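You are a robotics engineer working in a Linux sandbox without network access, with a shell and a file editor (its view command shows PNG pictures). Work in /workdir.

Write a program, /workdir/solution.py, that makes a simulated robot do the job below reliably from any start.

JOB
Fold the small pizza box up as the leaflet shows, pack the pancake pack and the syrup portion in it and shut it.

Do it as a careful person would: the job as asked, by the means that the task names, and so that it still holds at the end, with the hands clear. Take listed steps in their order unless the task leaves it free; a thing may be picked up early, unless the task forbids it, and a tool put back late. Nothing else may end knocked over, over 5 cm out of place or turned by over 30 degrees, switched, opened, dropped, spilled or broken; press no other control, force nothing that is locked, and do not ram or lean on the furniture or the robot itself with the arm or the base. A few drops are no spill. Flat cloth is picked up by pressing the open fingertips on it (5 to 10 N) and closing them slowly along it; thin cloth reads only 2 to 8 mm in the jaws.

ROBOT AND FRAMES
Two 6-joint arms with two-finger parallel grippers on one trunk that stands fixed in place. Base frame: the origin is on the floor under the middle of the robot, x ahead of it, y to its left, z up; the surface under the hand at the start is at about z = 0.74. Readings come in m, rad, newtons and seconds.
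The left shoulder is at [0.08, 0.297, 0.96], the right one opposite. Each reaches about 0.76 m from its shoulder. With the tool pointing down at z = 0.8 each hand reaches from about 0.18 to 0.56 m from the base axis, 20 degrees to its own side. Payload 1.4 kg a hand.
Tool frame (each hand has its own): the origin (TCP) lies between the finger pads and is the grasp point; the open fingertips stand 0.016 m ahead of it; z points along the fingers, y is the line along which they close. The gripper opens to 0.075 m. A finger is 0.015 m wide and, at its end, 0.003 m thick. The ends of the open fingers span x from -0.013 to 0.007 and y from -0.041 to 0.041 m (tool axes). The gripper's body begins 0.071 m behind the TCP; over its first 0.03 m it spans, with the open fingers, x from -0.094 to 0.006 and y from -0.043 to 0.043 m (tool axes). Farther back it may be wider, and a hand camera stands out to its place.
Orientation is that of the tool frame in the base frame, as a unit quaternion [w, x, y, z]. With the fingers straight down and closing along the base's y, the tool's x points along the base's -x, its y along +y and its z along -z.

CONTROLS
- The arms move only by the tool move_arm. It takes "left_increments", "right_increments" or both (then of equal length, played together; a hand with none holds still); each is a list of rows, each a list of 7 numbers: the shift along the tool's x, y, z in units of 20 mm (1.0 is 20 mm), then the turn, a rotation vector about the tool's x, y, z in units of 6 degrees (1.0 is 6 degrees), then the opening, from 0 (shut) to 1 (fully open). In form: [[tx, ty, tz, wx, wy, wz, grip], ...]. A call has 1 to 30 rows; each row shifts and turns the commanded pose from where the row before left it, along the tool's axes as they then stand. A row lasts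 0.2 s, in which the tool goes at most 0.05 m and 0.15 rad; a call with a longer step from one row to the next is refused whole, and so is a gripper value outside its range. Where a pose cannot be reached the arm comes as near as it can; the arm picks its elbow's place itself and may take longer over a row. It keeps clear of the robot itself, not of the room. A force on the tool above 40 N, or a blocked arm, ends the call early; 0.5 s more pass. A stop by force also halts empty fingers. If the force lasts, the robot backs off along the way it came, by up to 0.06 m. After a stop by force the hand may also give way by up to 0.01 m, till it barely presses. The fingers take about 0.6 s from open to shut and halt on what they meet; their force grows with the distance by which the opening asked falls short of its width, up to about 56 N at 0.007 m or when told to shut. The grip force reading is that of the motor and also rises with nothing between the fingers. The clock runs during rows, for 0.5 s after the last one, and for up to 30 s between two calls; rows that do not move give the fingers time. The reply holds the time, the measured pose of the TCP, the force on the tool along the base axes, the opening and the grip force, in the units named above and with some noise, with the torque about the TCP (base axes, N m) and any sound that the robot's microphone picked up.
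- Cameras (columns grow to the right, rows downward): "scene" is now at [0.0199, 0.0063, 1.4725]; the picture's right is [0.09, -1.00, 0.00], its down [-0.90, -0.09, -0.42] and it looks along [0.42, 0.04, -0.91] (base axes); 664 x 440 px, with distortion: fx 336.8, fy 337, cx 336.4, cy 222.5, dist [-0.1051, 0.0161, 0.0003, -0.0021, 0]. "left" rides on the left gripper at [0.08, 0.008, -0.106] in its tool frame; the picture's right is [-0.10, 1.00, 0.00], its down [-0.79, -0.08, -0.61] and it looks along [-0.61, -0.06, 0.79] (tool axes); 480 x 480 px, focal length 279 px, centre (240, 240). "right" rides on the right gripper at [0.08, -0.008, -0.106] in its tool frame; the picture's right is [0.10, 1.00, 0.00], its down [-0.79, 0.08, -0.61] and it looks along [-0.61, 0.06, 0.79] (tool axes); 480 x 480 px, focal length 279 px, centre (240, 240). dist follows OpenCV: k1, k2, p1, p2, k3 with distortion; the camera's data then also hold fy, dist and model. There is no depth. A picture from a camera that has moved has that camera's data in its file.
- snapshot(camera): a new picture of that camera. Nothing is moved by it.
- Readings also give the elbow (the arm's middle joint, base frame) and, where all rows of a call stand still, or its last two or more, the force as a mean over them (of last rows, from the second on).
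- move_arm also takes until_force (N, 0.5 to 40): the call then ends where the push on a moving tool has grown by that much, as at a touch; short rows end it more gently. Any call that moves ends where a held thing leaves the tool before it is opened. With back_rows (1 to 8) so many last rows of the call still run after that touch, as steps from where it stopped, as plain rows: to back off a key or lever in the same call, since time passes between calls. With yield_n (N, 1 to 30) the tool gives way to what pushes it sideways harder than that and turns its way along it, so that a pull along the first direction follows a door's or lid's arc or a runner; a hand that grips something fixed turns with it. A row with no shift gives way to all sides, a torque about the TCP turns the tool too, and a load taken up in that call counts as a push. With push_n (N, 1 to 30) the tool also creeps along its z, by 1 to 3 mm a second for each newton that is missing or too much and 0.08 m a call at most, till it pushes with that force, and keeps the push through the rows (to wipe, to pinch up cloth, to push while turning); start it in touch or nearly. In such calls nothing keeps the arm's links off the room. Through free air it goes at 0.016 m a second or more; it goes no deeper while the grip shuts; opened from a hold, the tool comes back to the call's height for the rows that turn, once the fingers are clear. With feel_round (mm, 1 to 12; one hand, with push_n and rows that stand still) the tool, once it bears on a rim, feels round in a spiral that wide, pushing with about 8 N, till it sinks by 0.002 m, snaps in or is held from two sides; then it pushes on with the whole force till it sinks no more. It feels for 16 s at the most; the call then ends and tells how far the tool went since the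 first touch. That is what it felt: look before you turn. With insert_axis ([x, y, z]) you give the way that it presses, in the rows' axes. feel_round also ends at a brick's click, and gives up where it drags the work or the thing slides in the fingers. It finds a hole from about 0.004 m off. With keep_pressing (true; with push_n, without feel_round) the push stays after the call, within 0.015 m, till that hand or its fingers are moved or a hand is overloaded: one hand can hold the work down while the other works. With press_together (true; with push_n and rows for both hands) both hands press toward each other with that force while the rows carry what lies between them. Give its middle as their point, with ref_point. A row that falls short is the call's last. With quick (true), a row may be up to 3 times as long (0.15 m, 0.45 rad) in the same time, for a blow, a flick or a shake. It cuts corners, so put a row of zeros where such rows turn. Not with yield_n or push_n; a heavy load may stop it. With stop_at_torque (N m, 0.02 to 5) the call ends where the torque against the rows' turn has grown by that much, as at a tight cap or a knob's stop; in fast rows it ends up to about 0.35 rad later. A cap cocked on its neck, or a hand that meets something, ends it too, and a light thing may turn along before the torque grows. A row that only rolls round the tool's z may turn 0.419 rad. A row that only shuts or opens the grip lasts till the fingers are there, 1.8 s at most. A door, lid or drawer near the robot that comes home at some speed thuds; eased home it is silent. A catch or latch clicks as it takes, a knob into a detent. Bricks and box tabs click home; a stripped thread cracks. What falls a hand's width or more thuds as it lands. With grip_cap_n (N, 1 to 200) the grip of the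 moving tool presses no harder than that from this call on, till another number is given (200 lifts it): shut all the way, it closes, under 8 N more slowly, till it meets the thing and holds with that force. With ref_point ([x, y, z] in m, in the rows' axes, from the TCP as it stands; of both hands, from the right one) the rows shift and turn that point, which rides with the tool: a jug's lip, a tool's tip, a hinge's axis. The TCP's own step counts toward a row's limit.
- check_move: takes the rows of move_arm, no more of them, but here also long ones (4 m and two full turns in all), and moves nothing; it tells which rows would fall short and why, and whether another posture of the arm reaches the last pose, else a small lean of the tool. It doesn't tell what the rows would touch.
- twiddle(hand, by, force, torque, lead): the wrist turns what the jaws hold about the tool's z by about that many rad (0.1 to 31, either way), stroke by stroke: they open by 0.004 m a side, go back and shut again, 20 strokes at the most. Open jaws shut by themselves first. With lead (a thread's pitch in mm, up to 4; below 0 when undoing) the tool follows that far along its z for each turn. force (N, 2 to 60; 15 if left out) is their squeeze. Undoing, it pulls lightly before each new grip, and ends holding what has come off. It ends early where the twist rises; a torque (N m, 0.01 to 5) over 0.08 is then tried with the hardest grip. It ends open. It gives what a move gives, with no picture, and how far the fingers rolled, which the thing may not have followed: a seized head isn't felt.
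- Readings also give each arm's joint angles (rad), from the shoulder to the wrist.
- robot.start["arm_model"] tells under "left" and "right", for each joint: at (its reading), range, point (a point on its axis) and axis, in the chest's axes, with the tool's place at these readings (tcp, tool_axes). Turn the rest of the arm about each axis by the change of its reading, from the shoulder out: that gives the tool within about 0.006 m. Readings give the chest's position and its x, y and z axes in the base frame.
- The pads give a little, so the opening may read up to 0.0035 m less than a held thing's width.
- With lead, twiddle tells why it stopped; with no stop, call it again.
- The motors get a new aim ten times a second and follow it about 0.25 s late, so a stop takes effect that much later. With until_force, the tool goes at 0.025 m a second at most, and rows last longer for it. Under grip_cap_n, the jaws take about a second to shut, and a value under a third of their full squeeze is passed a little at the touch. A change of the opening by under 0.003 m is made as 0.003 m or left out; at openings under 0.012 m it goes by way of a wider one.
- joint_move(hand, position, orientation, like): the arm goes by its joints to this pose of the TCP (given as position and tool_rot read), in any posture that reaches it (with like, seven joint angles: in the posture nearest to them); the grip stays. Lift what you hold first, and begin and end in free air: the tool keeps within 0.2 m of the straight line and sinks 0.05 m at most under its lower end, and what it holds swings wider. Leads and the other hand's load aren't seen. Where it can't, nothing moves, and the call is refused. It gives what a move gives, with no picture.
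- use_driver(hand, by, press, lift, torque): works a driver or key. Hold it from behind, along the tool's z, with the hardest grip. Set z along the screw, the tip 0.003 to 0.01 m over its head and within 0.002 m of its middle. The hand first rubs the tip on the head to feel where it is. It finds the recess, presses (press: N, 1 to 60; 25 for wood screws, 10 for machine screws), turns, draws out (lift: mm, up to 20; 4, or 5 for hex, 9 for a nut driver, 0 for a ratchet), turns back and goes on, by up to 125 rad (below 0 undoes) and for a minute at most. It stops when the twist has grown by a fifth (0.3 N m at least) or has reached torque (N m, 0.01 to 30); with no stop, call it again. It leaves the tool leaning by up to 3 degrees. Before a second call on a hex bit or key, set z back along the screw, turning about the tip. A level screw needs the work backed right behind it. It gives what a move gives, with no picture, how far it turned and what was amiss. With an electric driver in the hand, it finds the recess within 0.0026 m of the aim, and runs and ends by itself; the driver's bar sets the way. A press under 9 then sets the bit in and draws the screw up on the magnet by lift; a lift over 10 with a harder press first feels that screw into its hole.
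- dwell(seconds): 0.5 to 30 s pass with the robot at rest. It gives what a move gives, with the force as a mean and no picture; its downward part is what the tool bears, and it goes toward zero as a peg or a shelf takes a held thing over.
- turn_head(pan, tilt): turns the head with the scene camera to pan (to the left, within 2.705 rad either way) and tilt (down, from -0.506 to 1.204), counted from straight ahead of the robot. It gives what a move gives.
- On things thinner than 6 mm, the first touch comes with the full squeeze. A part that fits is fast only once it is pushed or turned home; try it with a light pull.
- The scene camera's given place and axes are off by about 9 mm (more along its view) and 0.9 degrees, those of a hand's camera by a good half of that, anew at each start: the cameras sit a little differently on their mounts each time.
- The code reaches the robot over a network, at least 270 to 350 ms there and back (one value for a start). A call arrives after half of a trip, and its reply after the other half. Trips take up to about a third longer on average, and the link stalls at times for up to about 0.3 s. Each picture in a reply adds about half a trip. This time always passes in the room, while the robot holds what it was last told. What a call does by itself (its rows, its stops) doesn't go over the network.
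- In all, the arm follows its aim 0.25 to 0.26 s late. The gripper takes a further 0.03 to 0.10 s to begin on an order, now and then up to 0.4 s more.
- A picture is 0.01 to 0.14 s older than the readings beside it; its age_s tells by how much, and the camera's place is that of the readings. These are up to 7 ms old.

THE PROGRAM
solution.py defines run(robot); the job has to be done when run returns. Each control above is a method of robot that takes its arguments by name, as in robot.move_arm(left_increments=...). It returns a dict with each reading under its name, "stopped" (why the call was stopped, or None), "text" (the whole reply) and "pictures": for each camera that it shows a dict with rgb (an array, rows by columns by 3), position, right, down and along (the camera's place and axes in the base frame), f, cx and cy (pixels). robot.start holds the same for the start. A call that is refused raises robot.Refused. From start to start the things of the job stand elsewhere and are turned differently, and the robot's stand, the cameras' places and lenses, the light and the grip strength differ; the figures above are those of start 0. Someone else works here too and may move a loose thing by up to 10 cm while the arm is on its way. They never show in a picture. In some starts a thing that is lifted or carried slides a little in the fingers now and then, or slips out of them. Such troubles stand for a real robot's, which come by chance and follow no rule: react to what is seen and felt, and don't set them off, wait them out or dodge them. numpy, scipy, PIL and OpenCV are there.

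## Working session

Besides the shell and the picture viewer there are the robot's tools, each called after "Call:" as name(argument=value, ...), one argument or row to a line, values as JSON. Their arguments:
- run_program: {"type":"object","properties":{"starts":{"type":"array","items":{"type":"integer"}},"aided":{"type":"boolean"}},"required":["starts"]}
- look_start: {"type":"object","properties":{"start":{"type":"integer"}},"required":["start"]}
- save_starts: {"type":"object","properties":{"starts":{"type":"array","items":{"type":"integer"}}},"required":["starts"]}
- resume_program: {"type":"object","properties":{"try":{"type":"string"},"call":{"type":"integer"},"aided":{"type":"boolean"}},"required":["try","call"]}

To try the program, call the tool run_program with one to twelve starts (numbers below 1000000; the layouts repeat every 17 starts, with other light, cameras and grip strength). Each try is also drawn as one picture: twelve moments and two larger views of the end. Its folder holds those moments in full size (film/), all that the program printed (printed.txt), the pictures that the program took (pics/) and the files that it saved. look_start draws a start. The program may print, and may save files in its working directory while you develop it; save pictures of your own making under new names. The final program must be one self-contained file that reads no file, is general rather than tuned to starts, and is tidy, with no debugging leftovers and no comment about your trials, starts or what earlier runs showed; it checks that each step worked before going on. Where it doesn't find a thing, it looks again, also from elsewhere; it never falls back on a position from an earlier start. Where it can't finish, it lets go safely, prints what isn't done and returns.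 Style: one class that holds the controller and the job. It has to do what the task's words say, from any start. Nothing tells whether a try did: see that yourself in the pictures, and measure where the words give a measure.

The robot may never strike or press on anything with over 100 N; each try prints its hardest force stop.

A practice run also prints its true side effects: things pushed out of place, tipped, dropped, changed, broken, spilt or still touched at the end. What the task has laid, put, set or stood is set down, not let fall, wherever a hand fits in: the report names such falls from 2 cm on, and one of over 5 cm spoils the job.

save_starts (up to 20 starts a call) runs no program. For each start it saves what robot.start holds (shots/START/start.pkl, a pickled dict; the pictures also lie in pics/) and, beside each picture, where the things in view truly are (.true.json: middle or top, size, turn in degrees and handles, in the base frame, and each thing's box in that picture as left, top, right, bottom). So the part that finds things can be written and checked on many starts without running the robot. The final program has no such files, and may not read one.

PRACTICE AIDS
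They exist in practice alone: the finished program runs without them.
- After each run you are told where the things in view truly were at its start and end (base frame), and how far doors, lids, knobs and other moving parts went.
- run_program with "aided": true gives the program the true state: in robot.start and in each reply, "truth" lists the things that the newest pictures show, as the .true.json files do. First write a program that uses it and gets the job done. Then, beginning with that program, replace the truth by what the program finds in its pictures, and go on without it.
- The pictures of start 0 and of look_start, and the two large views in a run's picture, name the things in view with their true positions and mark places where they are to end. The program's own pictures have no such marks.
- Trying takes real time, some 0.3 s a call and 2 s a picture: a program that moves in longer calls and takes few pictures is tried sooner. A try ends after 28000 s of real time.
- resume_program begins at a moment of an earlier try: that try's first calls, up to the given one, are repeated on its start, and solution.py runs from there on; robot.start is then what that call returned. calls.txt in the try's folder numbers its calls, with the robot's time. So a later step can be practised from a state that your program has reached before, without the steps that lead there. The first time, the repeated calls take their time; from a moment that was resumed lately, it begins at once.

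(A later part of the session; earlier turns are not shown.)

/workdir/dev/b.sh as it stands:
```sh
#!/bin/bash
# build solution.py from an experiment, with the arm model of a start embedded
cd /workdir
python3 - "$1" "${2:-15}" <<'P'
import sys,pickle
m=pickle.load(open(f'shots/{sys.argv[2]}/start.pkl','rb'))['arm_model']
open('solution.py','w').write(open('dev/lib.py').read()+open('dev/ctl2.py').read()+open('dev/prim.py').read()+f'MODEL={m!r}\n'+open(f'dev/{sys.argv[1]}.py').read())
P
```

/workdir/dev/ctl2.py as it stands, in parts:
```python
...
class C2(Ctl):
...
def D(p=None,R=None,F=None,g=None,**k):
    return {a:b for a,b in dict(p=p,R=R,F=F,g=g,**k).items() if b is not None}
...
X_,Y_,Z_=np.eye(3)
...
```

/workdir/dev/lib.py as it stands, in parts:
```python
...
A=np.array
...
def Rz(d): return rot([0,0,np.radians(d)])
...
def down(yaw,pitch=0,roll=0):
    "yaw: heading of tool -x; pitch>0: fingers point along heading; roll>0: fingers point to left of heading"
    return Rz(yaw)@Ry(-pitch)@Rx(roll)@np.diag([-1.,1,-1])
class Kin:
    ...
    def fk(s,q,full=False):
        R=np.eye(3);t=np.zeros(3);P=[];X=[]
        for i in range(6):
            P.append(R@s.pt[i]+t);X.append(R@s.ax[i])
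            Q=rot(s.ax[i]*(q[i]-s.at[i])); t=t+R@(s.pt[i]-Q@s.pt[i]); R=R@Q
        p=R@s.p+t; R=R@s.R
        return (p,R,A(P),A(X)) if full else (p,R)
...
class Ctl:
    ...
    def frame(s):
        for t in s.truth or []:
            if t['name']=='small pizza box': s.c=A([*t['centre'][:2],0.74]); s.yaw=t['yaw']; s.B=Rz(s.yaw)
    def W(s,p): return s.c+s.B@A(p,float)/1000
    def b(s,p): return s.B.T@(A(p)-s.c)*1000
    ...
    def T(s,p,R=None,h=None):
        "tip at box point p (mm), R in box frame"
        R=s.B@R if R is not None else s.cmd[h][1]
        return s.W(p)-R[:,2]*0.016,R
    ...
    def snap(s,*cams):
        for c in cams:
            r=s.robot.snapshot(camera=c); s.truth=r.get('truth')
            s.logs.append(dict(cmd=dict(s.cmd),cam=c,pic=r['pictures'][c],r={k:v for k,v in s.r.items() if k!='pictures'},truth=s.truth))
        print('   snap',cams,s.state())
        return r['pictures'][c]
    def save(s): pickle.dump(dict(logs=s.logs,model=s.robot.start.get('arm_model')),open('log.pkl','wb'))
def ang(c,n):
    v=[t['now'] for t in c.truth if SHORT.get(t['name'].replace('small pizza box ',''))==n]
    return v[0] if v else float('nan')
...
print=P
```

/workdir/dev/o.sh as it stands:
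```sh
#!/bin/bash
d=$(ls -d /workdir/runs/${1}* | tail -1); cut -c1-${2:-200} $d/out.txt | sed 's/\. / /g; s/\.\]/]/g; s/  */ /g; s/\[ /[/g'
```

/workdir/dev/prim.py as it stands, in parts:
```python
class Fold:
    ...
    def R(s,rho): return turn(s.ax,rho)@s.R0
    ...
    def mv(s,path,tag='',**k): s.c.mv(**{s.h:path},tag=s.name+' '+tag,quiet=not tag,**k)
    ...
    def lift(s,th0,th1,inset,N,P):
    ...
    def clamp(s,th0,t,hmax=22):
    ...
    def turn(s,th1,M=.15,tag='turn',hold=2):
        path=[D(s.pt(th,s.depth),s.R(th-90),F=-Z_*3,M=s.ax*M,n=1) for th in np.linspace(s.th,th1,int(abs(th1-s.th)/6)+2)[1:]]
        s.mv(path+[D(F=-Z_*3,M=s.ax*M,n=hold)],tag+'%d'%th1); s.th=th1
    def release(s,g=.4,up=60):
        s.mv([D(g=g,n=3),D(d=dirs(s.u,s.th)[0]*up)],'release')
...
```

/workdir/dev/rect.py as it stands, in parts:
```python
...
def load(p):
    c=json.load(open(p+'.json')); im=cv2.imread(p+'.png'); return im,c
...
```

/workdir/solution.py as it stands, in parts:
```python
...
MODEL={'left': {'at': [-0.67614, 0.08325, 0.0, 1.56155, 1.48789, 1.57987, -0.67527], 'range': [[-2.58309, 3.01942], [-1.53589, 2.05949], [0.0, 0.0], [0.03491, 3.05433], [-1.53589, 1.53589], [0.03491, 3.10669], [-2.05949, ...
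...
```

Call:
run_program(
  starts=[15],
  aided=true,
)

```text
start 15: the program ran to its end; ended at 48 s after 14 calls; force stops 0; side effects: none; picture: runs/022_start15/film.png
truly, at the start (base frame, m): small pizza box middle [0.366, 0.077, 0.741], turned -177.0 degrees; pancake pack middle [0.451, 0.386, 0.751], turned 76.0 degrees; small pizza box inside top [0.366, 0.075, 0.743], turned -177.0 degrees; syrup portion middle [0.339, -0.407, 0.749], turned 131.0 degrees; small pizza box lid flap middle [0.384, -0.244, 0.741], turned to 0.0 degrees (shut 90.0, open 0.0); small pizza box right lid wing middle [0.282, -0.151, 0.741], turned to 0.0 degrees (shut 90.0, open 0.0); small pizza box inner wall middle [0.356, 0.246, 0.741], turned to -0.0 degrees (shut 90.0, open 0.0); small pizza box wall top middle [0.358, 0.218, 0.741], turned to -0.0 degrees (shut 90.0, open 0.0); small pizza box lid middle [0.378, -0.142, 0.741], turned to 0.0 degrees (shut 90.0, open 0.0); small pizza box right front ear middle [0.252, 0.183, 0.741], turned to -0.0 degrees (shut 90.0, open 0.0); small pizza box front wall middle [0.359, 0.189, 0.741], turned to -0.0 degrees (shut 90.0, open 0.0); small pizza box left lid wing middle [0.475, -0.14, 0.741], turned to 0.0 degrees (shut 90.0, open 0.0)
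truly, at the end (base frame, m): small pizza box middle [0.374, 0.076, 0.741], turned 166.0 degrees; pancake pack middle [0.451, 0.386, 0.751], turned 76.0 degrees; small pizza box inside top [0.373, 0.075, 0.743], turned 166.0 degrees; small pizza box left side middle [0.478, 0.051, 0.742], turned to 0.3 degrees (shut 90.0, open 0.0); small pizza box left back ear middle [0.451, -0.058, 0.742], turned to 0.2 degrees (shut 90.0, open 0.0); small pizza box back wall middle [0.347, -0.033, 0.742], turned to 0.1 degrees (shut 90.0, open 0.0); small pizza box left front ear middle [0.505, 0.16, 0.742], turned to 0.0 degrees (shut 90.0, open 0.0); small pizza box left lid wing middle [0.415, -0.163, 0.742], turned to 0.1 degrees (shut 90.0, open 0.0); small pizza box lid middle [0.322, -0.137, 0.742], turned to -0.1 degrees (shut 90.0, open 0.0); small pizza box front wall middle [0.401, 0.185, 0.742], turned to 0.1 degrees (shut 90.0, open 0.0); small pizza box right side middle [0.27, 0.102, 0.742], turned to 2.2 degrees (shut 90.0, open 0.0); small pizza box right back ear middle [0.243, -0.007, 0.743], turned to 0.0 degrees (shut 90.0, open 0.0); small pizza box wall top middle [0.407, 0.213, 0.742], turned to 0.2 degrees (shut 90.0, open 0.0); small pizza box inner wall middle [0.414, 0.241, 0.742], turned to 0.0 degrees (shut 90.0, open 0.0); small pizza box right lid wing middle [0.227, -0.117, 0.742], turned to 0.1 degrees (shut 90.0, open 0.0); small pizza box right front ear middle [0.297, 0.211, 0.743], turned to 0.0 degrees (shut 90.0, open 0.0)
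truly, parts that move: small pizza box lid flap turns from 90 (shut) to 0 (open) degrees: 0 at the start, 0 to 0.1 on the way, 0.1 at the end; small pizza box right lid wing turns from 90 (shut) to 0 (open) degrees: 0 at the start, 0 to 0.1 on the way, 0.1 at the end; small pizza box inner wall turns from 90 (shut) to 0 (open) degrees: -0 at the start, -0 to -0 on the way, 0 at the end; small pizza box wall top turns from 90 (shut) to 0 (open) degrees: -0 at the start, -0 to 0.2 on the way, 0.2 at the end; small pizza box lid turns from 90 (shut) to 0 (open) degrees: 0 at the start, -0.1 to 0 on the way, -0.1 at the end; small pizza box right front ear turns from 90 (shut) to 0 (open) degrees: -0 at the start, -0 to -0 on the way, 0 at the end; small pizza box front wall turns from 90 (shut) to 0 (open) degrees: -0 at the start, -0 to 0.1 on the way, 0.1 at the end; small pizza box left lid wing turns from 90 (shut) to 0 (open) degrees: 0 at the start, 0 to 0.1 on the way, 0.1 at the end
```

```bash
cd /workdir; dev/o.sh 022
```

```text
 snap ('scene',) box [0 0] -177.0 t0 z0.741 
touch[5] l tip[5 -112 1] e[5 -2 -2] F[-0 -0 -3] r[0 -1 -0] r tip[2 193 3] e[2 3 0] F[1 0 -7] r[0 -1 0] | box [0 0] -177.0 t0 z0.741 
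drag[11] l tip[-80 -86 2] e[4 -2 -1] F[1 -1 -7] r[-0 -1 -0] r tip[78 168 2] e[-2 1 -1] F[0 -1 -4] r[0 0 0] | box [-7 0] 166.0 t0 z0.741 
up[14] l tip[-83 -85 102] e[0 -1 -3] F[1 -0 2] r[-0 -1 -0] r tip[80 169 103] e[0 1 -2] F[-1 -0 1] r[0 -0 0] | box [-7 0] 166.0 t0 z0.742 
[0.373 0.077 0.74 ] 166.0
 snap ('scene',) box [0 0] 166.0 t0 z0.742 
RS roll48[28] r tip[69 -33 6] e[-25 -3 -16] F[2 3 -12] r[-1 5 -1] | box [5 0] 166.0 t0 z0.741 RS2 
RS free[32] r tip[107 -28 14] e[2 2 -1] F[0 -1 1] w75/0N r[0 -1 0] | box [4 1] 166.0 t0 z0.741 RS2 
LS roll48[44] r tip[-72 47 5] e[21 7 -17] F[-2 -2 -17] r[4 -3 2] | box [-5 -0] 166.0 t0 z0.741 RS2 
LS free[47] r tip[-104 42 11] e[1 2 -4] F[-1 -2 1] w75/0N r[0 -0 0] | box [-5 -0] 166.0 t0 z0.741 RS2 
```

```bash
cd /workdir; cat runs/022_start15/calls.txt | cut -c1-100 | head -8; cat >> dev/prim.py <<'E'
def upright(c,h,p):
    w=c.W(p); v=w[:2]-[.06,.3 if h=='left' else -.3]; r=np.linalg.norm(v)
    return c.B.T@down(np.degrees(np.arctan2(v[1],v[0])),np.clip((r-.3)*120+10,5,32))
def carry(c,xy,yaw,sg=1,N=5,S=4):
    "closed fingertips on the table cage the blank in two opposite notches"
    c.frame(); c0,y0=c.c.copy(),c.yaw; dy=(yaw-y0+180)%360-180
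    pts={'left':A([sg*85,-149,0.]),'right':A([-sg*100,149,0.])}; out={'left':A([sg*16,-14,0]),'right':A([-sg*24,12,0])}
    sq=pts['right']-pts['left']; sq/=np.linalg.norm(sq); sq={'left':sq*S,'right':-sq*S}
    c.mv(**{h:[D(p+out[h]+Z_*70,upright(c,h,p),g=0),D(p+out[h]+Z_*14),D(p+out[h],v=.005),D(F=-Z_*N),D(p,F=-Z_*N+sq[h],n=5),D(F=-Z_*N+sq[h],n=2)] for h,p in pts.items()},tag='touch')
    paths={}
    for h,p in pts.items():
        paths[h]=[]; last=p
        for u in np.linspace(0,1,11)[1:]:
            q=c.b(c0+(A([*xy,.74])-c0)*u+Rz(y0+dy*u)@p/1000); v=q-last; last=q; F=-Z_*N+Rz(dy*u)@sq[h]
            paths[h].append(D(q,upright(c,h,q),F=F+v/max(1,np.linalg.norm(v))*N*.4,n=2))
        paths[h].append(D(F=F,n=2))
    c.mv(**paths,tag='drag')
    c.mv(**{h:[D(F=-Z_*N,d=Rz(dy)@out[h]*.7,n=3),D(n=1),D(d=Z_*12,v=.006),D(d=Z_*90)] for h in pts},tag='up'); c.frame()
E
cat > dev/e20.py <<'E'
def run(robot):
    c=C2(robot,MODEL); c.snap('scene'); c.frame()
    carry(c,(.39,.07),152)
    print(c.c,c.yaw)
    c.mv(left=D(c.b([.3,.42,.95]),c.B.T@down(10,10)),quiet=True)
    c.snap('scene')
    for sg,name,yg in ((1,'RS',-30),(-1,'LS',40)):
        f=Fold(c,'right',[sg*81.5,yg,0],X_*sg,51,down(-90,22),name)
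        c.mv(right=D([sg*100,yg,80],f.R(0),g=1),quiet=True)
        for k in range(4):
            a=ang(c,name)
            if a>19: break
            f.lift(max(a,0),max(a,0)*2+36,14,14,20)
        if ang(c,name)<12: continue
        f.clamp(ang(c,name),20)
        f.turn(110); f.turn(142); f.turn(90,0); f.release()
        c.snap('scene')
    c.save()
E
dev/b.sh e20
```

```text
1 0.2 s snapshot
2 5.1 s move_arm
3 11.2 s move_arm
4 13.7 s move_arm
5 16.2 s move_arm
6 16.6 s snapshot
7 18.9 s move_arm
8 22.1 s move_arm
```

Call:
run_program(
  starts=[15],
  aided=true,
)

```text
start 15: the program ran to its end; ended at 125 s after 42 calls; force stops 0; side effects: none; picture: runs/023_start15/film.png
truly, at the start (base frame, m): small pizza box middle [0.366, 0.077, 0.741], turned -177.0 degrees; pancake pack middle [0.451, 0.386, 0.751], turned 76.0 degrees; small pizza box inside top [0.366, 0.075, 0.743], turned -177.0 degrees; syrup portion middle [0.339, -0.407, 0.749], turned 131.0 degrees; small pizza box lid flap middle [0.384, -0.244, 0.741], turned to 0.0 degrees (shut 90.0, open 0.0); small pizza box right lid wing middle [0.282, -0.151, 0.741], turned to 0.0 degrees (shut 90.0, open 0.0); small pizza box inner wall middle [0.356, 0.246, 0.741], turned to -0.0 degrees (shut 90.0, open 0.0); small pizza box wall top middle [0.358, 0.218, 0.741], turned to -0.0 degrees (shut 90.0, open 0.0); small pizza box lid middle [0.378, -0.142, 0.741], turned to 0.0 degrees (shut 90.0, open 0.0); small pizza box right front ear middle [0.252, 0.183, 0.741], turned to -0.0 degrees (shut 90.0, open 0.0); small pizza box front wall middle [0.359, 0.189, 0.741], turned to -0.0 degrees (shut 90.0, open 0.0); small pizza box left lid wing middle [0.475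, -0.14, 0.741], turned to 0.0 degrees (shut 90.0, open 0.0)
truly, at the end (base frame, m): small pizza box middle [0.362, 0.091, 0.742], turned 165.0 degrees; pancake pack middle [0.451, 0.386, 0.751], turned 76.0 degrees; small pizza box inside top [0.361, 0.09, 0.743], turned 165.0 degrees; small pizza box left back ear middle [0.42, -0.039, 0.766], turned to -0.9 degrees (shut 90.0, open 0.0); small pizza box left side middle [0.447, 0.069, 0.766], turned to 74.7 degrees (shut 90.0, open 0.0); small pizza box back wall middle [0.334, -0.017, 0.742], turned to -0.1 degrees (shut 90.0, open 0.0); small pizza box left lid wing middle [0.4, -0.148, 0.742], turned to 0.2 degrees (shut 90.0, open 0.0); small pizza box left front ear middle [0.476, 0.178, 0.766], turned to -1.0 degrees (shut 90.0, open 0.0); small pizza box right back ear middle [0.246, 0.006, 0.765], turned to -1.1 degrees (shut 90.0, open 0.0); small pizza box right side middle [0.274, 0.114, 0.766], turned to 69.1 degrees (shut 90.0, open 0.0); small pizza box lid middle [0.307, -0.121, 0.741], turned to 0.0 degrees (shut 90.0, open 0.0); small pizza box front wall middle [0.39, 0.2, 0.742], turned to 0.1 degrees (shut 90.0, open 0.0); small pizza box wall top middle [0.397, 0.228, 0.742], turned to -0.1 degrees (shut 90.0, open 0.0); small pizza box right front ear middle [0.302, 0.223, 0.765], turned to -0.8 degrees (shut 90.0, open 0.0); small pizza box right lid wing middle [0.212, -0.1, 0.742], turned to 0.3 degrees (shut 90.0, open 0.0); small pizza box inner wall middle [0.405, 0.256, 0.742], turned to 0.1 degrees (shut 90.0, open 0.0)
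truly, parts that move: small pizza box lid flap turns from 90 (shut) to 0 (open) degrees: 0 at the start, 0 to 0.3 on the way, 0.3 at the end; small pizza box right lid wing turns from 90 (shut) to 0 (open) degrees: 0 at the start, 0 to 0.3 on the way, 0.3 at the end; small pizza box inner wall turns from 90 (shut) to 0 (open) degrees: -0 at the start, -0 to 0.1 on the way, 0.1 at the end; small pizza box wall top turns from 90 (shut) to 0 (open) degrees: -0 at the start, -0.1 to 0.2 on the way, -0.1 at the end; small pizza box lid turns from 90 (shut) to 0 (open) degrees: 0 at the start, -0.3 to 0.1 on the way, 0 at the end; small pizza box right front ear turns from 90 (shut) to 0 (open) degrees: -0 at the start, -0.9 to 0.1 on the way, -0.8 at the end; small pizza box front wall turns from 90 (shut) to 0 (open) degrees: -0 at the start, -0 to 0.6 on the way, 0.1 at the end; small pizza box left lid wing turns from 90 (shut) to 0 (open) degrees: 0 at the start, 0 to 0.2 on the way, 0.2 at the end
```

```bash
cd /workdir; dev/o.sh 023
```

```text
 snap ('scene',) box [0 0] -177.0 t0 z0.741 
 tight: arms 154 plate -19
touch[4] l tip[101 -162 6] e[16 -13 6] F[0 -1 0] r[0 0 0] r tip[-124 164 43] e[-24 15 43] F[-0 0 -1] r[-0 -0 -0] | box [0 0] -177.0 t0 z0.741 [('left hand ou'
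 tight: arms 157 plate 7
drag[10] l tip[-28 -144 1] e[-1 19 1] F[0 0 -2] r[4 -0 -1] r tip[-43 164 4] e[-10 -24 4] F[-0 -1 -4] r[-4 2 1] | box [-5 -8] 170.0 t0 z0.742 
up[13] l tip[-20 -178 100] e[3 -0 -2] F[0 -1 2] r[0 -1 0] r tip[-41 200 98] e[1 -3 -4] F[-0 0 1] r[-0 -0 0] | box [-6 -8] 170.0 t0 z0.742 
[0.372 0.085 0.74 ] 170.0
 snap ('scene',) box [0 0] 170.0 t0 z0.742 
RS roll26[27] r tip[95 -31 18] e[-0 -1 1] F[-5 2 -21] w56/8N r[0 0 -0] | box [3 1] 170.0 t0 z0.741 RS33 
RS free[30] r tip[108 -31 8] e[3 -1 -7] F[-1 -1 1] w75/0N r[0 -0 -0] | box [2 -1] 170.0 t0 z0.741 RS11 
RS roll38[40] r tip[93 -35 20] e[3 -5 -0] F[-5 1 -20] w47/14N r[-0 0 -0] | box [0 0] 170.0 t0 z0.741 RS52 
RS free[44] r tip[109 -32 14] e[4 -2 -1] F[1 1 1] w74/0N r[-0 -1 0] | box [-1 -0] 169.0 t0 z0.741 RS21 
RS beside[46] r tip[112 -32 14] e[2 -2 4] F[-1 -1 -3] w47/0N r[-0 0 0] | box [0 0] 169.0 t0 z0.741 RS21 
RS clamp[51] r tip[91 -37 38] e[-2 -7 5] F[-0 1 -4] w2/58N r[-1 1 -0] | box [-2 -1] 169.0 t0 z0.741 RS67 
RS turn110[54] r tip[67 -38 39] e[-4 -8 6] F[0 1 -4] w2/58N r[-1 1 -0] | box [-1 -0] 169.0 t0 z0.741 RS108 
 IK fail right 0.01 [0.76 1.47 0.39 1.43 0.76 -0.53]
 IK fail right 0.02 [0.74 1.43 0.51 1.41 0.69 -0.57]
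 IK fail right 0.03 [0.72 1.46 0.51 1.42 0.62 -0.6 ]
 IK fail right 0.03 [0.72 1.46 0.51 1.42 0.62 -0.6 ]
RS turn142[57] r tip[82 7 -0] e[27 37 -22] F[3 3 -0] w2/58N r[4 1 -2] | box [8 17] 168.0 t3 z0.746 RS135 RB-4 BW3 LB2 
 IK fail right 0.019 [0.74 1.43 0.51 1.41 0.69 -0.57]
 IK fail right 0.007 [0.77 1.48 0.34 1.45 0.77 -0.53]
RS turn90[60] r tip[76 -39 47] e[-5 -9 12] F[-1 -1 -5] w2/58N r[-2 2 0] | box [2 21] 170.0 t1 z0.743 RS87 RB-2 LB1 
RS release[62] r tip[83 -29 88] e[1 1 -7] F[1 -0 1] w30/0N r[1 0 0] | box [-0 11] 169.0 t0 z0.742 RS71 RB-2 LB1 
 snap ('scene',) box [-0 11] 169.0 t0 z0.742 RS71 RB-2 LB1 
LS roll26[74] r tip[-82 46 11] e[13 6 -6] F[-1 -2 -22] w41/0N r[3 -2 1] | box [-2 1] 169.0 t0 z0.741 LS5 LB1 RS70 RB-1 
LS free[77] r tip[-103 40 8] e[2 -0 -7] F[1 -0 -0] w75/0N r[1 -0 -0] | box [-2 1] 169.0 t0 z0.741 LS5 LB1 RS70 RB-1 
LS roll33[87] r tip[-103 43 22] e[-11 3 3] F[0 2 -3] w45/0N r[0 3 -2] | box [2 0] 169.0 t0 z0.742 LS19 LB1 RS70 RB-1 [('stopped in r', 'the arm was blocked (hand on somethin
LS free[90] r tip[-99 46 9] e[6 6 -6] F[-2 -2 -0] w75/0N r[2 -2 1] | box [6 0] 169.0 t0 z0.741 LB1 LS17 RS70 RB-1 
LS roll43[102] r tip[-94 51 27] e[-7 11 6] F[1 -0 0] w41/2N r[1 1 -2] | box [6 1] 169.0 t0 z0.742 LS53 LB1 RS70 RB-1 [('stopped in r', 'the arm was blocked (hand on something out
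LS free[105] r tip[-99 46 9] e[6 6 -6] F[0 0 -0] w75/0N r[2 -2 1] | box [9 1] 169.0 t0 z0.741 LS26 LB1 RS70 RB-1 
 IK fail right 0.015 [0.53 1.27 0.53 1.4 1.05 -0.82]
 IK fail right 0.011 [0.53 1.41 0.4 1.4 1.05 -0.83]
 IK fail right 0.009 [0.53 1.44 0.37 1.4 1.05 -0.82]
 IK fail right 0.007 [0.53 1.45 0.34 1.42 1.05 -0.82]
LS beside[109] r tip[-93 55 1] e[15 15 -9] F[0 1 -0] w47/0N r[2 -2 0] | box [0 0] 169.0 t0 z0.741 LS26 LB1 RS70 RB-1 [('stopped in r', 'the arm was blocked; the commanded pose is
 IK fail right 0.021 [0.53 1.37 0.52 1.36 1.05 -0.83]
 IK fail right 0.021 [0.53 1.37 0.52 1.36 1.05 -0.83]
 IK fail right 0.021 [0.53 1.36 0.52 1.37 1.05 -0.83]
 IK fail right 0.02 [0.53 1.36 0.52 1.37 1.05 -0.83]
 IK fail right 0.019 [0.53 1.36 0.52 1.38 1.05 -0.82]
 IK fail right 0.019 [0.53 1.35 0.52 1.38 1.05 -0.82]
 IK fail right 0.017 [0.54 1.32 0.57 1.35 1.05 -0.82]
 IK fail right 0.015 [0.54 1.33 0.54 1.37 1.05 -0.81]
 IK fail right 0.014 [0.54 1.35 0.5 1.4 1.05 -0.81]
 IK fail right 0.013 [0.54 1.38 0.44 1.43 1.05 -0.81]
 IK fail right 0.011 [0.55 1.39 0.4 1.46 1.05 -0.81]
 IK fail right 0.008 [0.55 1.41 0.36 1.48 1.05 -0.81]
 IK fail right 0.008 [0.55 1.41 0.36 1.48 1.05 -0.81]
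LS clamp[114] r tip[-88 40 42] e[4 -0 14] F[3 3 -10] w2/58N r[-2 1 -1] | box [26 10] 168.0 t0 z0.742 LS68 LB1 RS70 RB-1 
LS turn110[117] r tip[-91 -24 113] e[-20 -64 85] F[-9 -7 -24] w2/58N r[-15 9 3] | box [35 20] 170.0 t0 z0.741 LS112 LB-1 RS69 RB-1 
LS turn142[119] r tip[-65 6 70] e[-6 -34 50] F[-4 -4 -14] w2/58N r[-11 5 1] | box [6 11] 166.0 t0 z0.741 LS142 LB-9 RS69 RB-1 LF-9 
LS turn90[122] r tip[-98 29 42] e[-16 -11 11] F[1 -1 -6] w2/58N r[-3 3 -2] | box [-21 -19] 167.0 t0 z0.741 LS93 LB-1 LF-1 RS69 RB-1 
LS release[124] r tip[-80 41 83] e[1 1 -8] F[-1 -1 1] w30/0N r[1 -1 -0] | box [-3 -16] 165.0 t0 z0.742 LS75 LF-1 RB-1 RS69 
 snap ('scene',) box [-3 -16] 165.0 t0 z0.742 LS75 LF-1 RB-1 RS69 
```

```bash
cd /workdir; cat > dev/geo.py <<'E'
exec(open('dev/fbase.py').read())
for st in (15,3):
  M=pickle.load(open(f'shots/{st}/start.pkl','rb')); 
  print(M['chest position'],M['chest axes'])
  M=M['arm_model']
  for h in M:
    k=Kin(M[h]); p,R,P,X=k.fk(A([0,0,np.pi/2,0,np.pi/2,0]),True)
    print(st,h,'P',(P*1000).round(1).tolist(),'\n  X',X.round(3).tolist(),'\n  p',(p*1000).round(1),R.round(3).tolist())
print(M['left'])
E
python3 dev/geo.py
```

```text
[-0.0002, -0.0001, 0.9601] [[1.0, -0.0004, 0.0], [0.0004, 1.0, 0.0], [0.0, 0.0, 1.0]]
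15 left P [[60.0, 300.0, 919.1], [80.0, 300.0, 960.0], [79.9, 300.0, 1224.0], [325.0, 300.0, 1284.0], [399.0, 299.9, 1323.5], [434.3, 300.0, 1284.0]] 
  X [[0.0, 0.0, -1.0], [0.0, 1.0, 0.0], [0.0, 1.0, 0.0], [0.0, 1.0, 0.0], [0.0, -0.0, 1.0], [-1.0, 0.0, 0.0]] 
  p [ 565.3  300.  1240. ] [[0.0, 0.0, 1.0], [0.0, 1.0, -0.0], [-1.0, 0.0, 0.0]]
15 right P [[60.0, -300.0, 919.1], [79.9, -300.0, 960.0], [80.0, -300.0, 1224.0], [325.0, -300.0, 1283.9], [398.9, -300.0, 1323.4], [434.2, -300.0, 1284.0]] 
  X [[0.0, 0.0, 1.0], [0.0, 1.0, 0.0], [0.0, 1.0, 0.0], [0.0, 1.0, 0.0], [-0.0, 0.0, -1.0], [1.0, 0.0, -0.0]] 
  p [ 565.3 -300.  1239.9] [[-0.0, -0.0, 1.0], [0.0, 1.0, 0.0], [-1.0, 0.0, -0.0]]
[-0.0, -0.0002, 0.96] [[1.0, 0.0, 0.0], [0.0, 1.0, 0.0], [0.0, 0.0, 1.0]]
3 left P [[60.0, 300.0, 919.1], [80.0, 300.0, 960.0], [80.0, 300.0, 1224.0], [324.9, 300.0, 1284.0], [399.0, 299.9, 1323.6], [434.2, 299.9, 1284.1]] 
  X [[0.0, 0.0, -1.0], [0.0, 1.0, 0.0], [0.0, 1.0, 0.0], [0.0, 1.0, 0.0], [-0.0, -0.0, 1.0], [-1.0, -0.0, -0.0]] 
  p [ 565.3  300.  1240. ] [[0.0, -0.0, 1.0], [-0.0, 1.0, 0.0], [-1.0, -0.0, 0.0]]
3 right P [[60.0, -300.0, 919.1], [80.0, -300.0, 960.0], [80.0, -300.0, 1224.0], [325.0, -300.0, 1284.0], [399.0, -300.0, 1323.5], [434.3, -300.0, 1284.0]] 
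  X [[0.0, 0.0, 1.0], [0.0, 1.0, 0.0], [0.0, 1.0, 0.0], [0.0, 1.0, 0.0], [0.0, -0.0, -1.0], [1.0, -0.0, 0.0]] 
  p [ 565.3 -300.  1240. ] [[0.0, 0.0, 1.0], [-0.0, 1.0, -0.0], [-1.0, -0.0, 0.0]]
{'at': [-0.73932, 0.41748, 0.0, 1.4303, 1.28578, 1.58371, -0.7381], 'range': [[-2.58309, 3.01942], [-1.53589, 2.05949], [0.0, 0.0], [0.03491, 3.05433], [-1.53589, 1.53589], [0.03491, 3.10669], [-2.05949, 2.05949]], 'point': [[0.06, 0.3, -0.0409], [0.0748, 0.3135, 0.0], [0.0748, 0.3135, 0.0], [0.1539, 0.3856, 0.2413], [0.3401, 0.5554, 0.2321], [0.3698, 0.5824, 0.1584], [0.3405, 0.5563, 0.1228]], 'axis': [[0.0, 0.0, -1.0], [-0.6738, 0.739, 0.0], [0.0, 0.0, 0.0], [-0.6738, 0.739, 0.0], [-0.6738, 0.739, 0.0], [0.7389, 0.6737, 0.0081], [0.0028, -0.015, 0.9999]], 'slides': [False, False, False, False, False, False, False], 'tcp': [0.2961, 0.5583, -0.0081], 'tool_axes': [[-1.0, -0.0013, 0.0027], [-0.0013, 0.9999, 0.015], [-0.0028, 0.015, -0.9999]]}
```

```bash
mkdir -p /workdir/d2; cd /workdir; cat > d2/a_geom.py <<'E'
"""Folds a small pizza box, packs it and shuts it. Lengths are in mm, angles in degrees unless named rad."""
import itertools

import cv2
import numpy as np
from scipy.spatial.transform import Rotation

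X, Y, Z = np.eye(3)
TABLE = 740.0


def vec(*v):
    return np.array(v, float)


def unit(v):
    return v / (np.linalg.norm(v, axis=-1, keepdims=True) + 1e-12)


def expm(rad):
    return Rotation.from_rotvec(rad).as_matrix()


def logm(R):
    return Rotation.from_matrix(R).as_rotvec()


def turn(axis, deg):
    return expm(np.multiply.outer(np.radians(deg), axis))


def wrap(deg):
    return (deg + 180) % 360 - 180


def down(heading, pitch=0, roll=0):
    """Tool axes with the fingers down, leaning by pitch toward heading and by roll to its left."""
    return turn(Z, heading) @ turn(Y, -pitch) @ turn(X, roll) @ np.diag([-1.0, 1, -1])


def apply(R, v):
    return (R @ v[..., None])[..., 0]


# ---- The arms. Joint angles are counted from: upper arm upright, forearm and tool straight ahead.
FOOT = {"left": vec(60, 300, 960), "right": vec(60, -300, 960)}
SHOULDER, UPPER, FORE, WRIST = vec(20, 0, 0), vec(0, 0, 264), vec(245, 0, 60), vec(74, 0, 0)
HAND = vec(44, 0, 182.3)  # from the wrist to between the fingertips, in tool axes
TIP = vec(0, 0, 16)  # from the TCP to the same place
TOOL_AHEAD = np.array([[0.0, 0, 1], [0, 1, 0], [-1, 0, 0]])
LIMITS = np.radians([[-145, -88, -88, -88, -88, -118], [145, 118, 85, 88, 88, 118]])
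STIFFNESS = vec(80, 80, 80, 10, 10, 10) * 1000  # N mm per rad
# Spheres round the arm: link (upper arm, forearm, wrist, hand from the fingertips), centre, radius.
HULL = np.array([
    (0, 0, 0, 60, 45), (0, 0, 0, 160, 42), (0, 0, 0, 264, 50),
    (1, 32, 0, 54, 38), (1, 113, 0, 56, 40), (1, 173, 0, 60, 34), (1, 245, 0, 66, 46),
    (2, 34, 0, 10, 34), (2, 68, 0, 70, 34), (2, 74, 0, 0, 36),
    (3, -46, 0, -150, 35), (3, -48, 0, -112, 32), (3, -90, 30, -104, 18), (3, -90, -30, -104, 18),
    (3, -45, 32, -102, 15), (3, -45, -32, -102, 15), (3, -5, 32, -100, 13), (3, -5, -32, -100, 13),
    (3, 88, 0, -131, 25), (3, 40, 0, -142, 12), (3, -20, 0, -68, 20)], float)


def forward(hand, q):
    """Places and axes of the four links, and the joints' points and axes, for joint angles q (rad)."""
    about = lambda axis, i: expm(q[..., i, None] * axis)
    trunk = about(Z, 0)
    upper = trunk @ about(Y, 1)
    fore = upper @ about(Y, 2)
    wrist = fore @ about(Y, 3)
    tool = wrist @ about(Z, 4) @ about(X, 5) @ TOOL_AHEAD
    p1 = FOOT[hand] + trunk @ SHOULDER
    p2 = p1 + upper @ UPPER
    p3 = p2 + fore @ FORE
    p4 = p3 + wrist @ WRIST
    links = [(p1, upper), (p2, fore), (p3, wrist), (p4 + tool @ HAND, tool)]
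    points = np.stack([FOOT[hand] + 0 * p1, p1, p2, p3, p4, p4], -2)
    axes = np.stack([trunk[..., 2]] + [trunk[..., 1]] * 3 + [wrist[..., 2], tool[..., 2]], -2)
    return links, points, axes


def inverse(hand, p, R):
    """Joint angles (rad) for a fingertip pose, and how many mm the stretched arm has to spare."""
    w = p - R @ HAND - FOOT[hand]
    q1 = np.arctan2(w[..., 1], w[..., 0])
    M = expm(-q1[..., None] * Z) @ R @ TOOL_AHEAD.T
    pitch = np.arctan2(-M[..., 2, 0], M[..., 0, 0])
    r = np.hypot(w[..., 0], w[..., 1]) - SHOULDER[0] - WRIST[0] * np.cos(pitch)
    z = w[..., 2] + WRIST[0] * np.sin(pitch)
    a, b, d = UPPER[2], np.linalg.norm(FORE), np.hypot(r, z)
    q2 = np.arctan2(r, z) - np.arccos(np.clip((a * a + d * d - b * b) / (2 * a * d), -1, 1))
    q3 = np.arccos(np.clip((d * d - a * a - b * b) / (2 * a * b), -1, 1)) - np.arctan2(FORE[0], FORE[2])
    q5, q6 = np.arcsin(np.clip(M[..., 1, 0], -1, 1)), np.arctan2(-M[..., 1, 2], M[..., 1, 1])
    return np.stack([q1, q2, q3, pitch - q2 - q3, q5, q6], -1), a + b - d


def hull(hand, q):
    links = forward(hand, q)[0]
    return np.stack([links[int(s[0])][0] + links[int(s[0])][1] @ s[1:4] for s in HULL], -2)

E
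cat > d2/ovl.py <<'E'
import pickle,sys
exec(open('d2/a_geom.py').read())
A=np.array
def proj(cam,X):
    z=np.maximum(X[...,2],1e-3); x=X[...,0]/z; y=X[...,1]/z
    k1,k2,p1,p2,k3=cam['dist']; r=np.minimum(x*x+y*y,2.5); d=1+r*(k1+r*(k2+r*k3))
    return np.stack([cam['f']*x*d+cam['cx']-.5,cam['fy']*y*d+cam['cy']-.5],-1),cam['f']*d/z
ims=[]
for st in (0,5,6,3):
    s=pickle.load(open(f'shots/{st}/start.pkl','rb')); cam=s['pictures']['scene']; S=3
    im=cv2.resize(np.clip(cam['rgb'][...,::-1]/255.,0,1)**.6*255,None,fx=S,fy=S,interpolation=cv2.INTER_CUBIC).clip(0,255).astype(np.uint8)
    for h in FOOT:
        w=s[h+'_tool_rot']; R=Rotation.from_quat([*w[1:],w[0]]).as_matrix(); p=A(s[h+'_position'])*1000+R@TIP
        q,m=inverse(h,p,R); print(q.round(3),s[h+'_joint angles'],np.abs(forward(h,q)[0][3][0]-p).max())
        C=(hull(h,q)-A(cam['position'])*1000)@A([cam['right'],cam['down'],cam['along']]).T; uv,k=proj(cam,C)
        for a,b in zip(uv,k*HULL[:,4]): cv2.circle(im,tuple((a*S+1).astype(int)),int(b*S),(0,255,0),1,cv2.LINE_AA)
    ims.append(im)
cv2.imwrite('tmp/a.png',np.vstack([np.hstack([ims[0][:750,:900],ims[1][100:850,650:1550]]),np.hstack([ims[2][100:850,400:1300],ims[3][200:950,1092:]])]))
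E
python3 d2/ovl.py
```

```text
[-0.137  0.056  0.009  1.506  0.002 -0.137] [0.138, 0.056, 0.0, 1.581, 1.506, 1.573, 0.138] 2.2737367544323206e-13
[-0.342  0.461 -0.186  1.289 -0.008 -0.34 ] [-0.34, 0.463, 0.0, 1.382, 1.29, 1.58, -0.34] 5.684341886080802e-14
[-0.507  0.212  0.012  1.349  0.003 -0.505] [0.506, 0.211, 0.0, 1.583, 1.347, 1.574, 0.504] 1.1368683772161603e-13
[ 0.554  0.294 -0.103  1.381 -0.002  0.552] [0.555, 0.295, 0.0, 1.466, 1.381, 1.573, 0.552] 1.1368683772161603e-13
[-0.246  0.184  0.036  1.348 -0.005 -0.248] [0.246, 0.183, 0.0, 1.607, 1.347, 1.567, 0.248] 2.842170943040401e-14
[ 0.606  0.39  -0.1    1.279  0.006  0.606] [0.606, 0.389, 0.0, 1.471, 1.278, 1.566, 0.606] 1.1368683772161603e-13
[ 0.739  0.418 -0.141  1.286  0.015  0.737] [-0.74, 0.417, 0.0, 1.429, 1.286, 1.583, -0.738] 1.1368683772161603e-13
[ 0.592  0.368 -0.069  1.271  0.002  0.598] [0.593, 0.367, 0.0, 1.503, 1.271, 1.571, 0.597] 1.1368683772161603e-13
```

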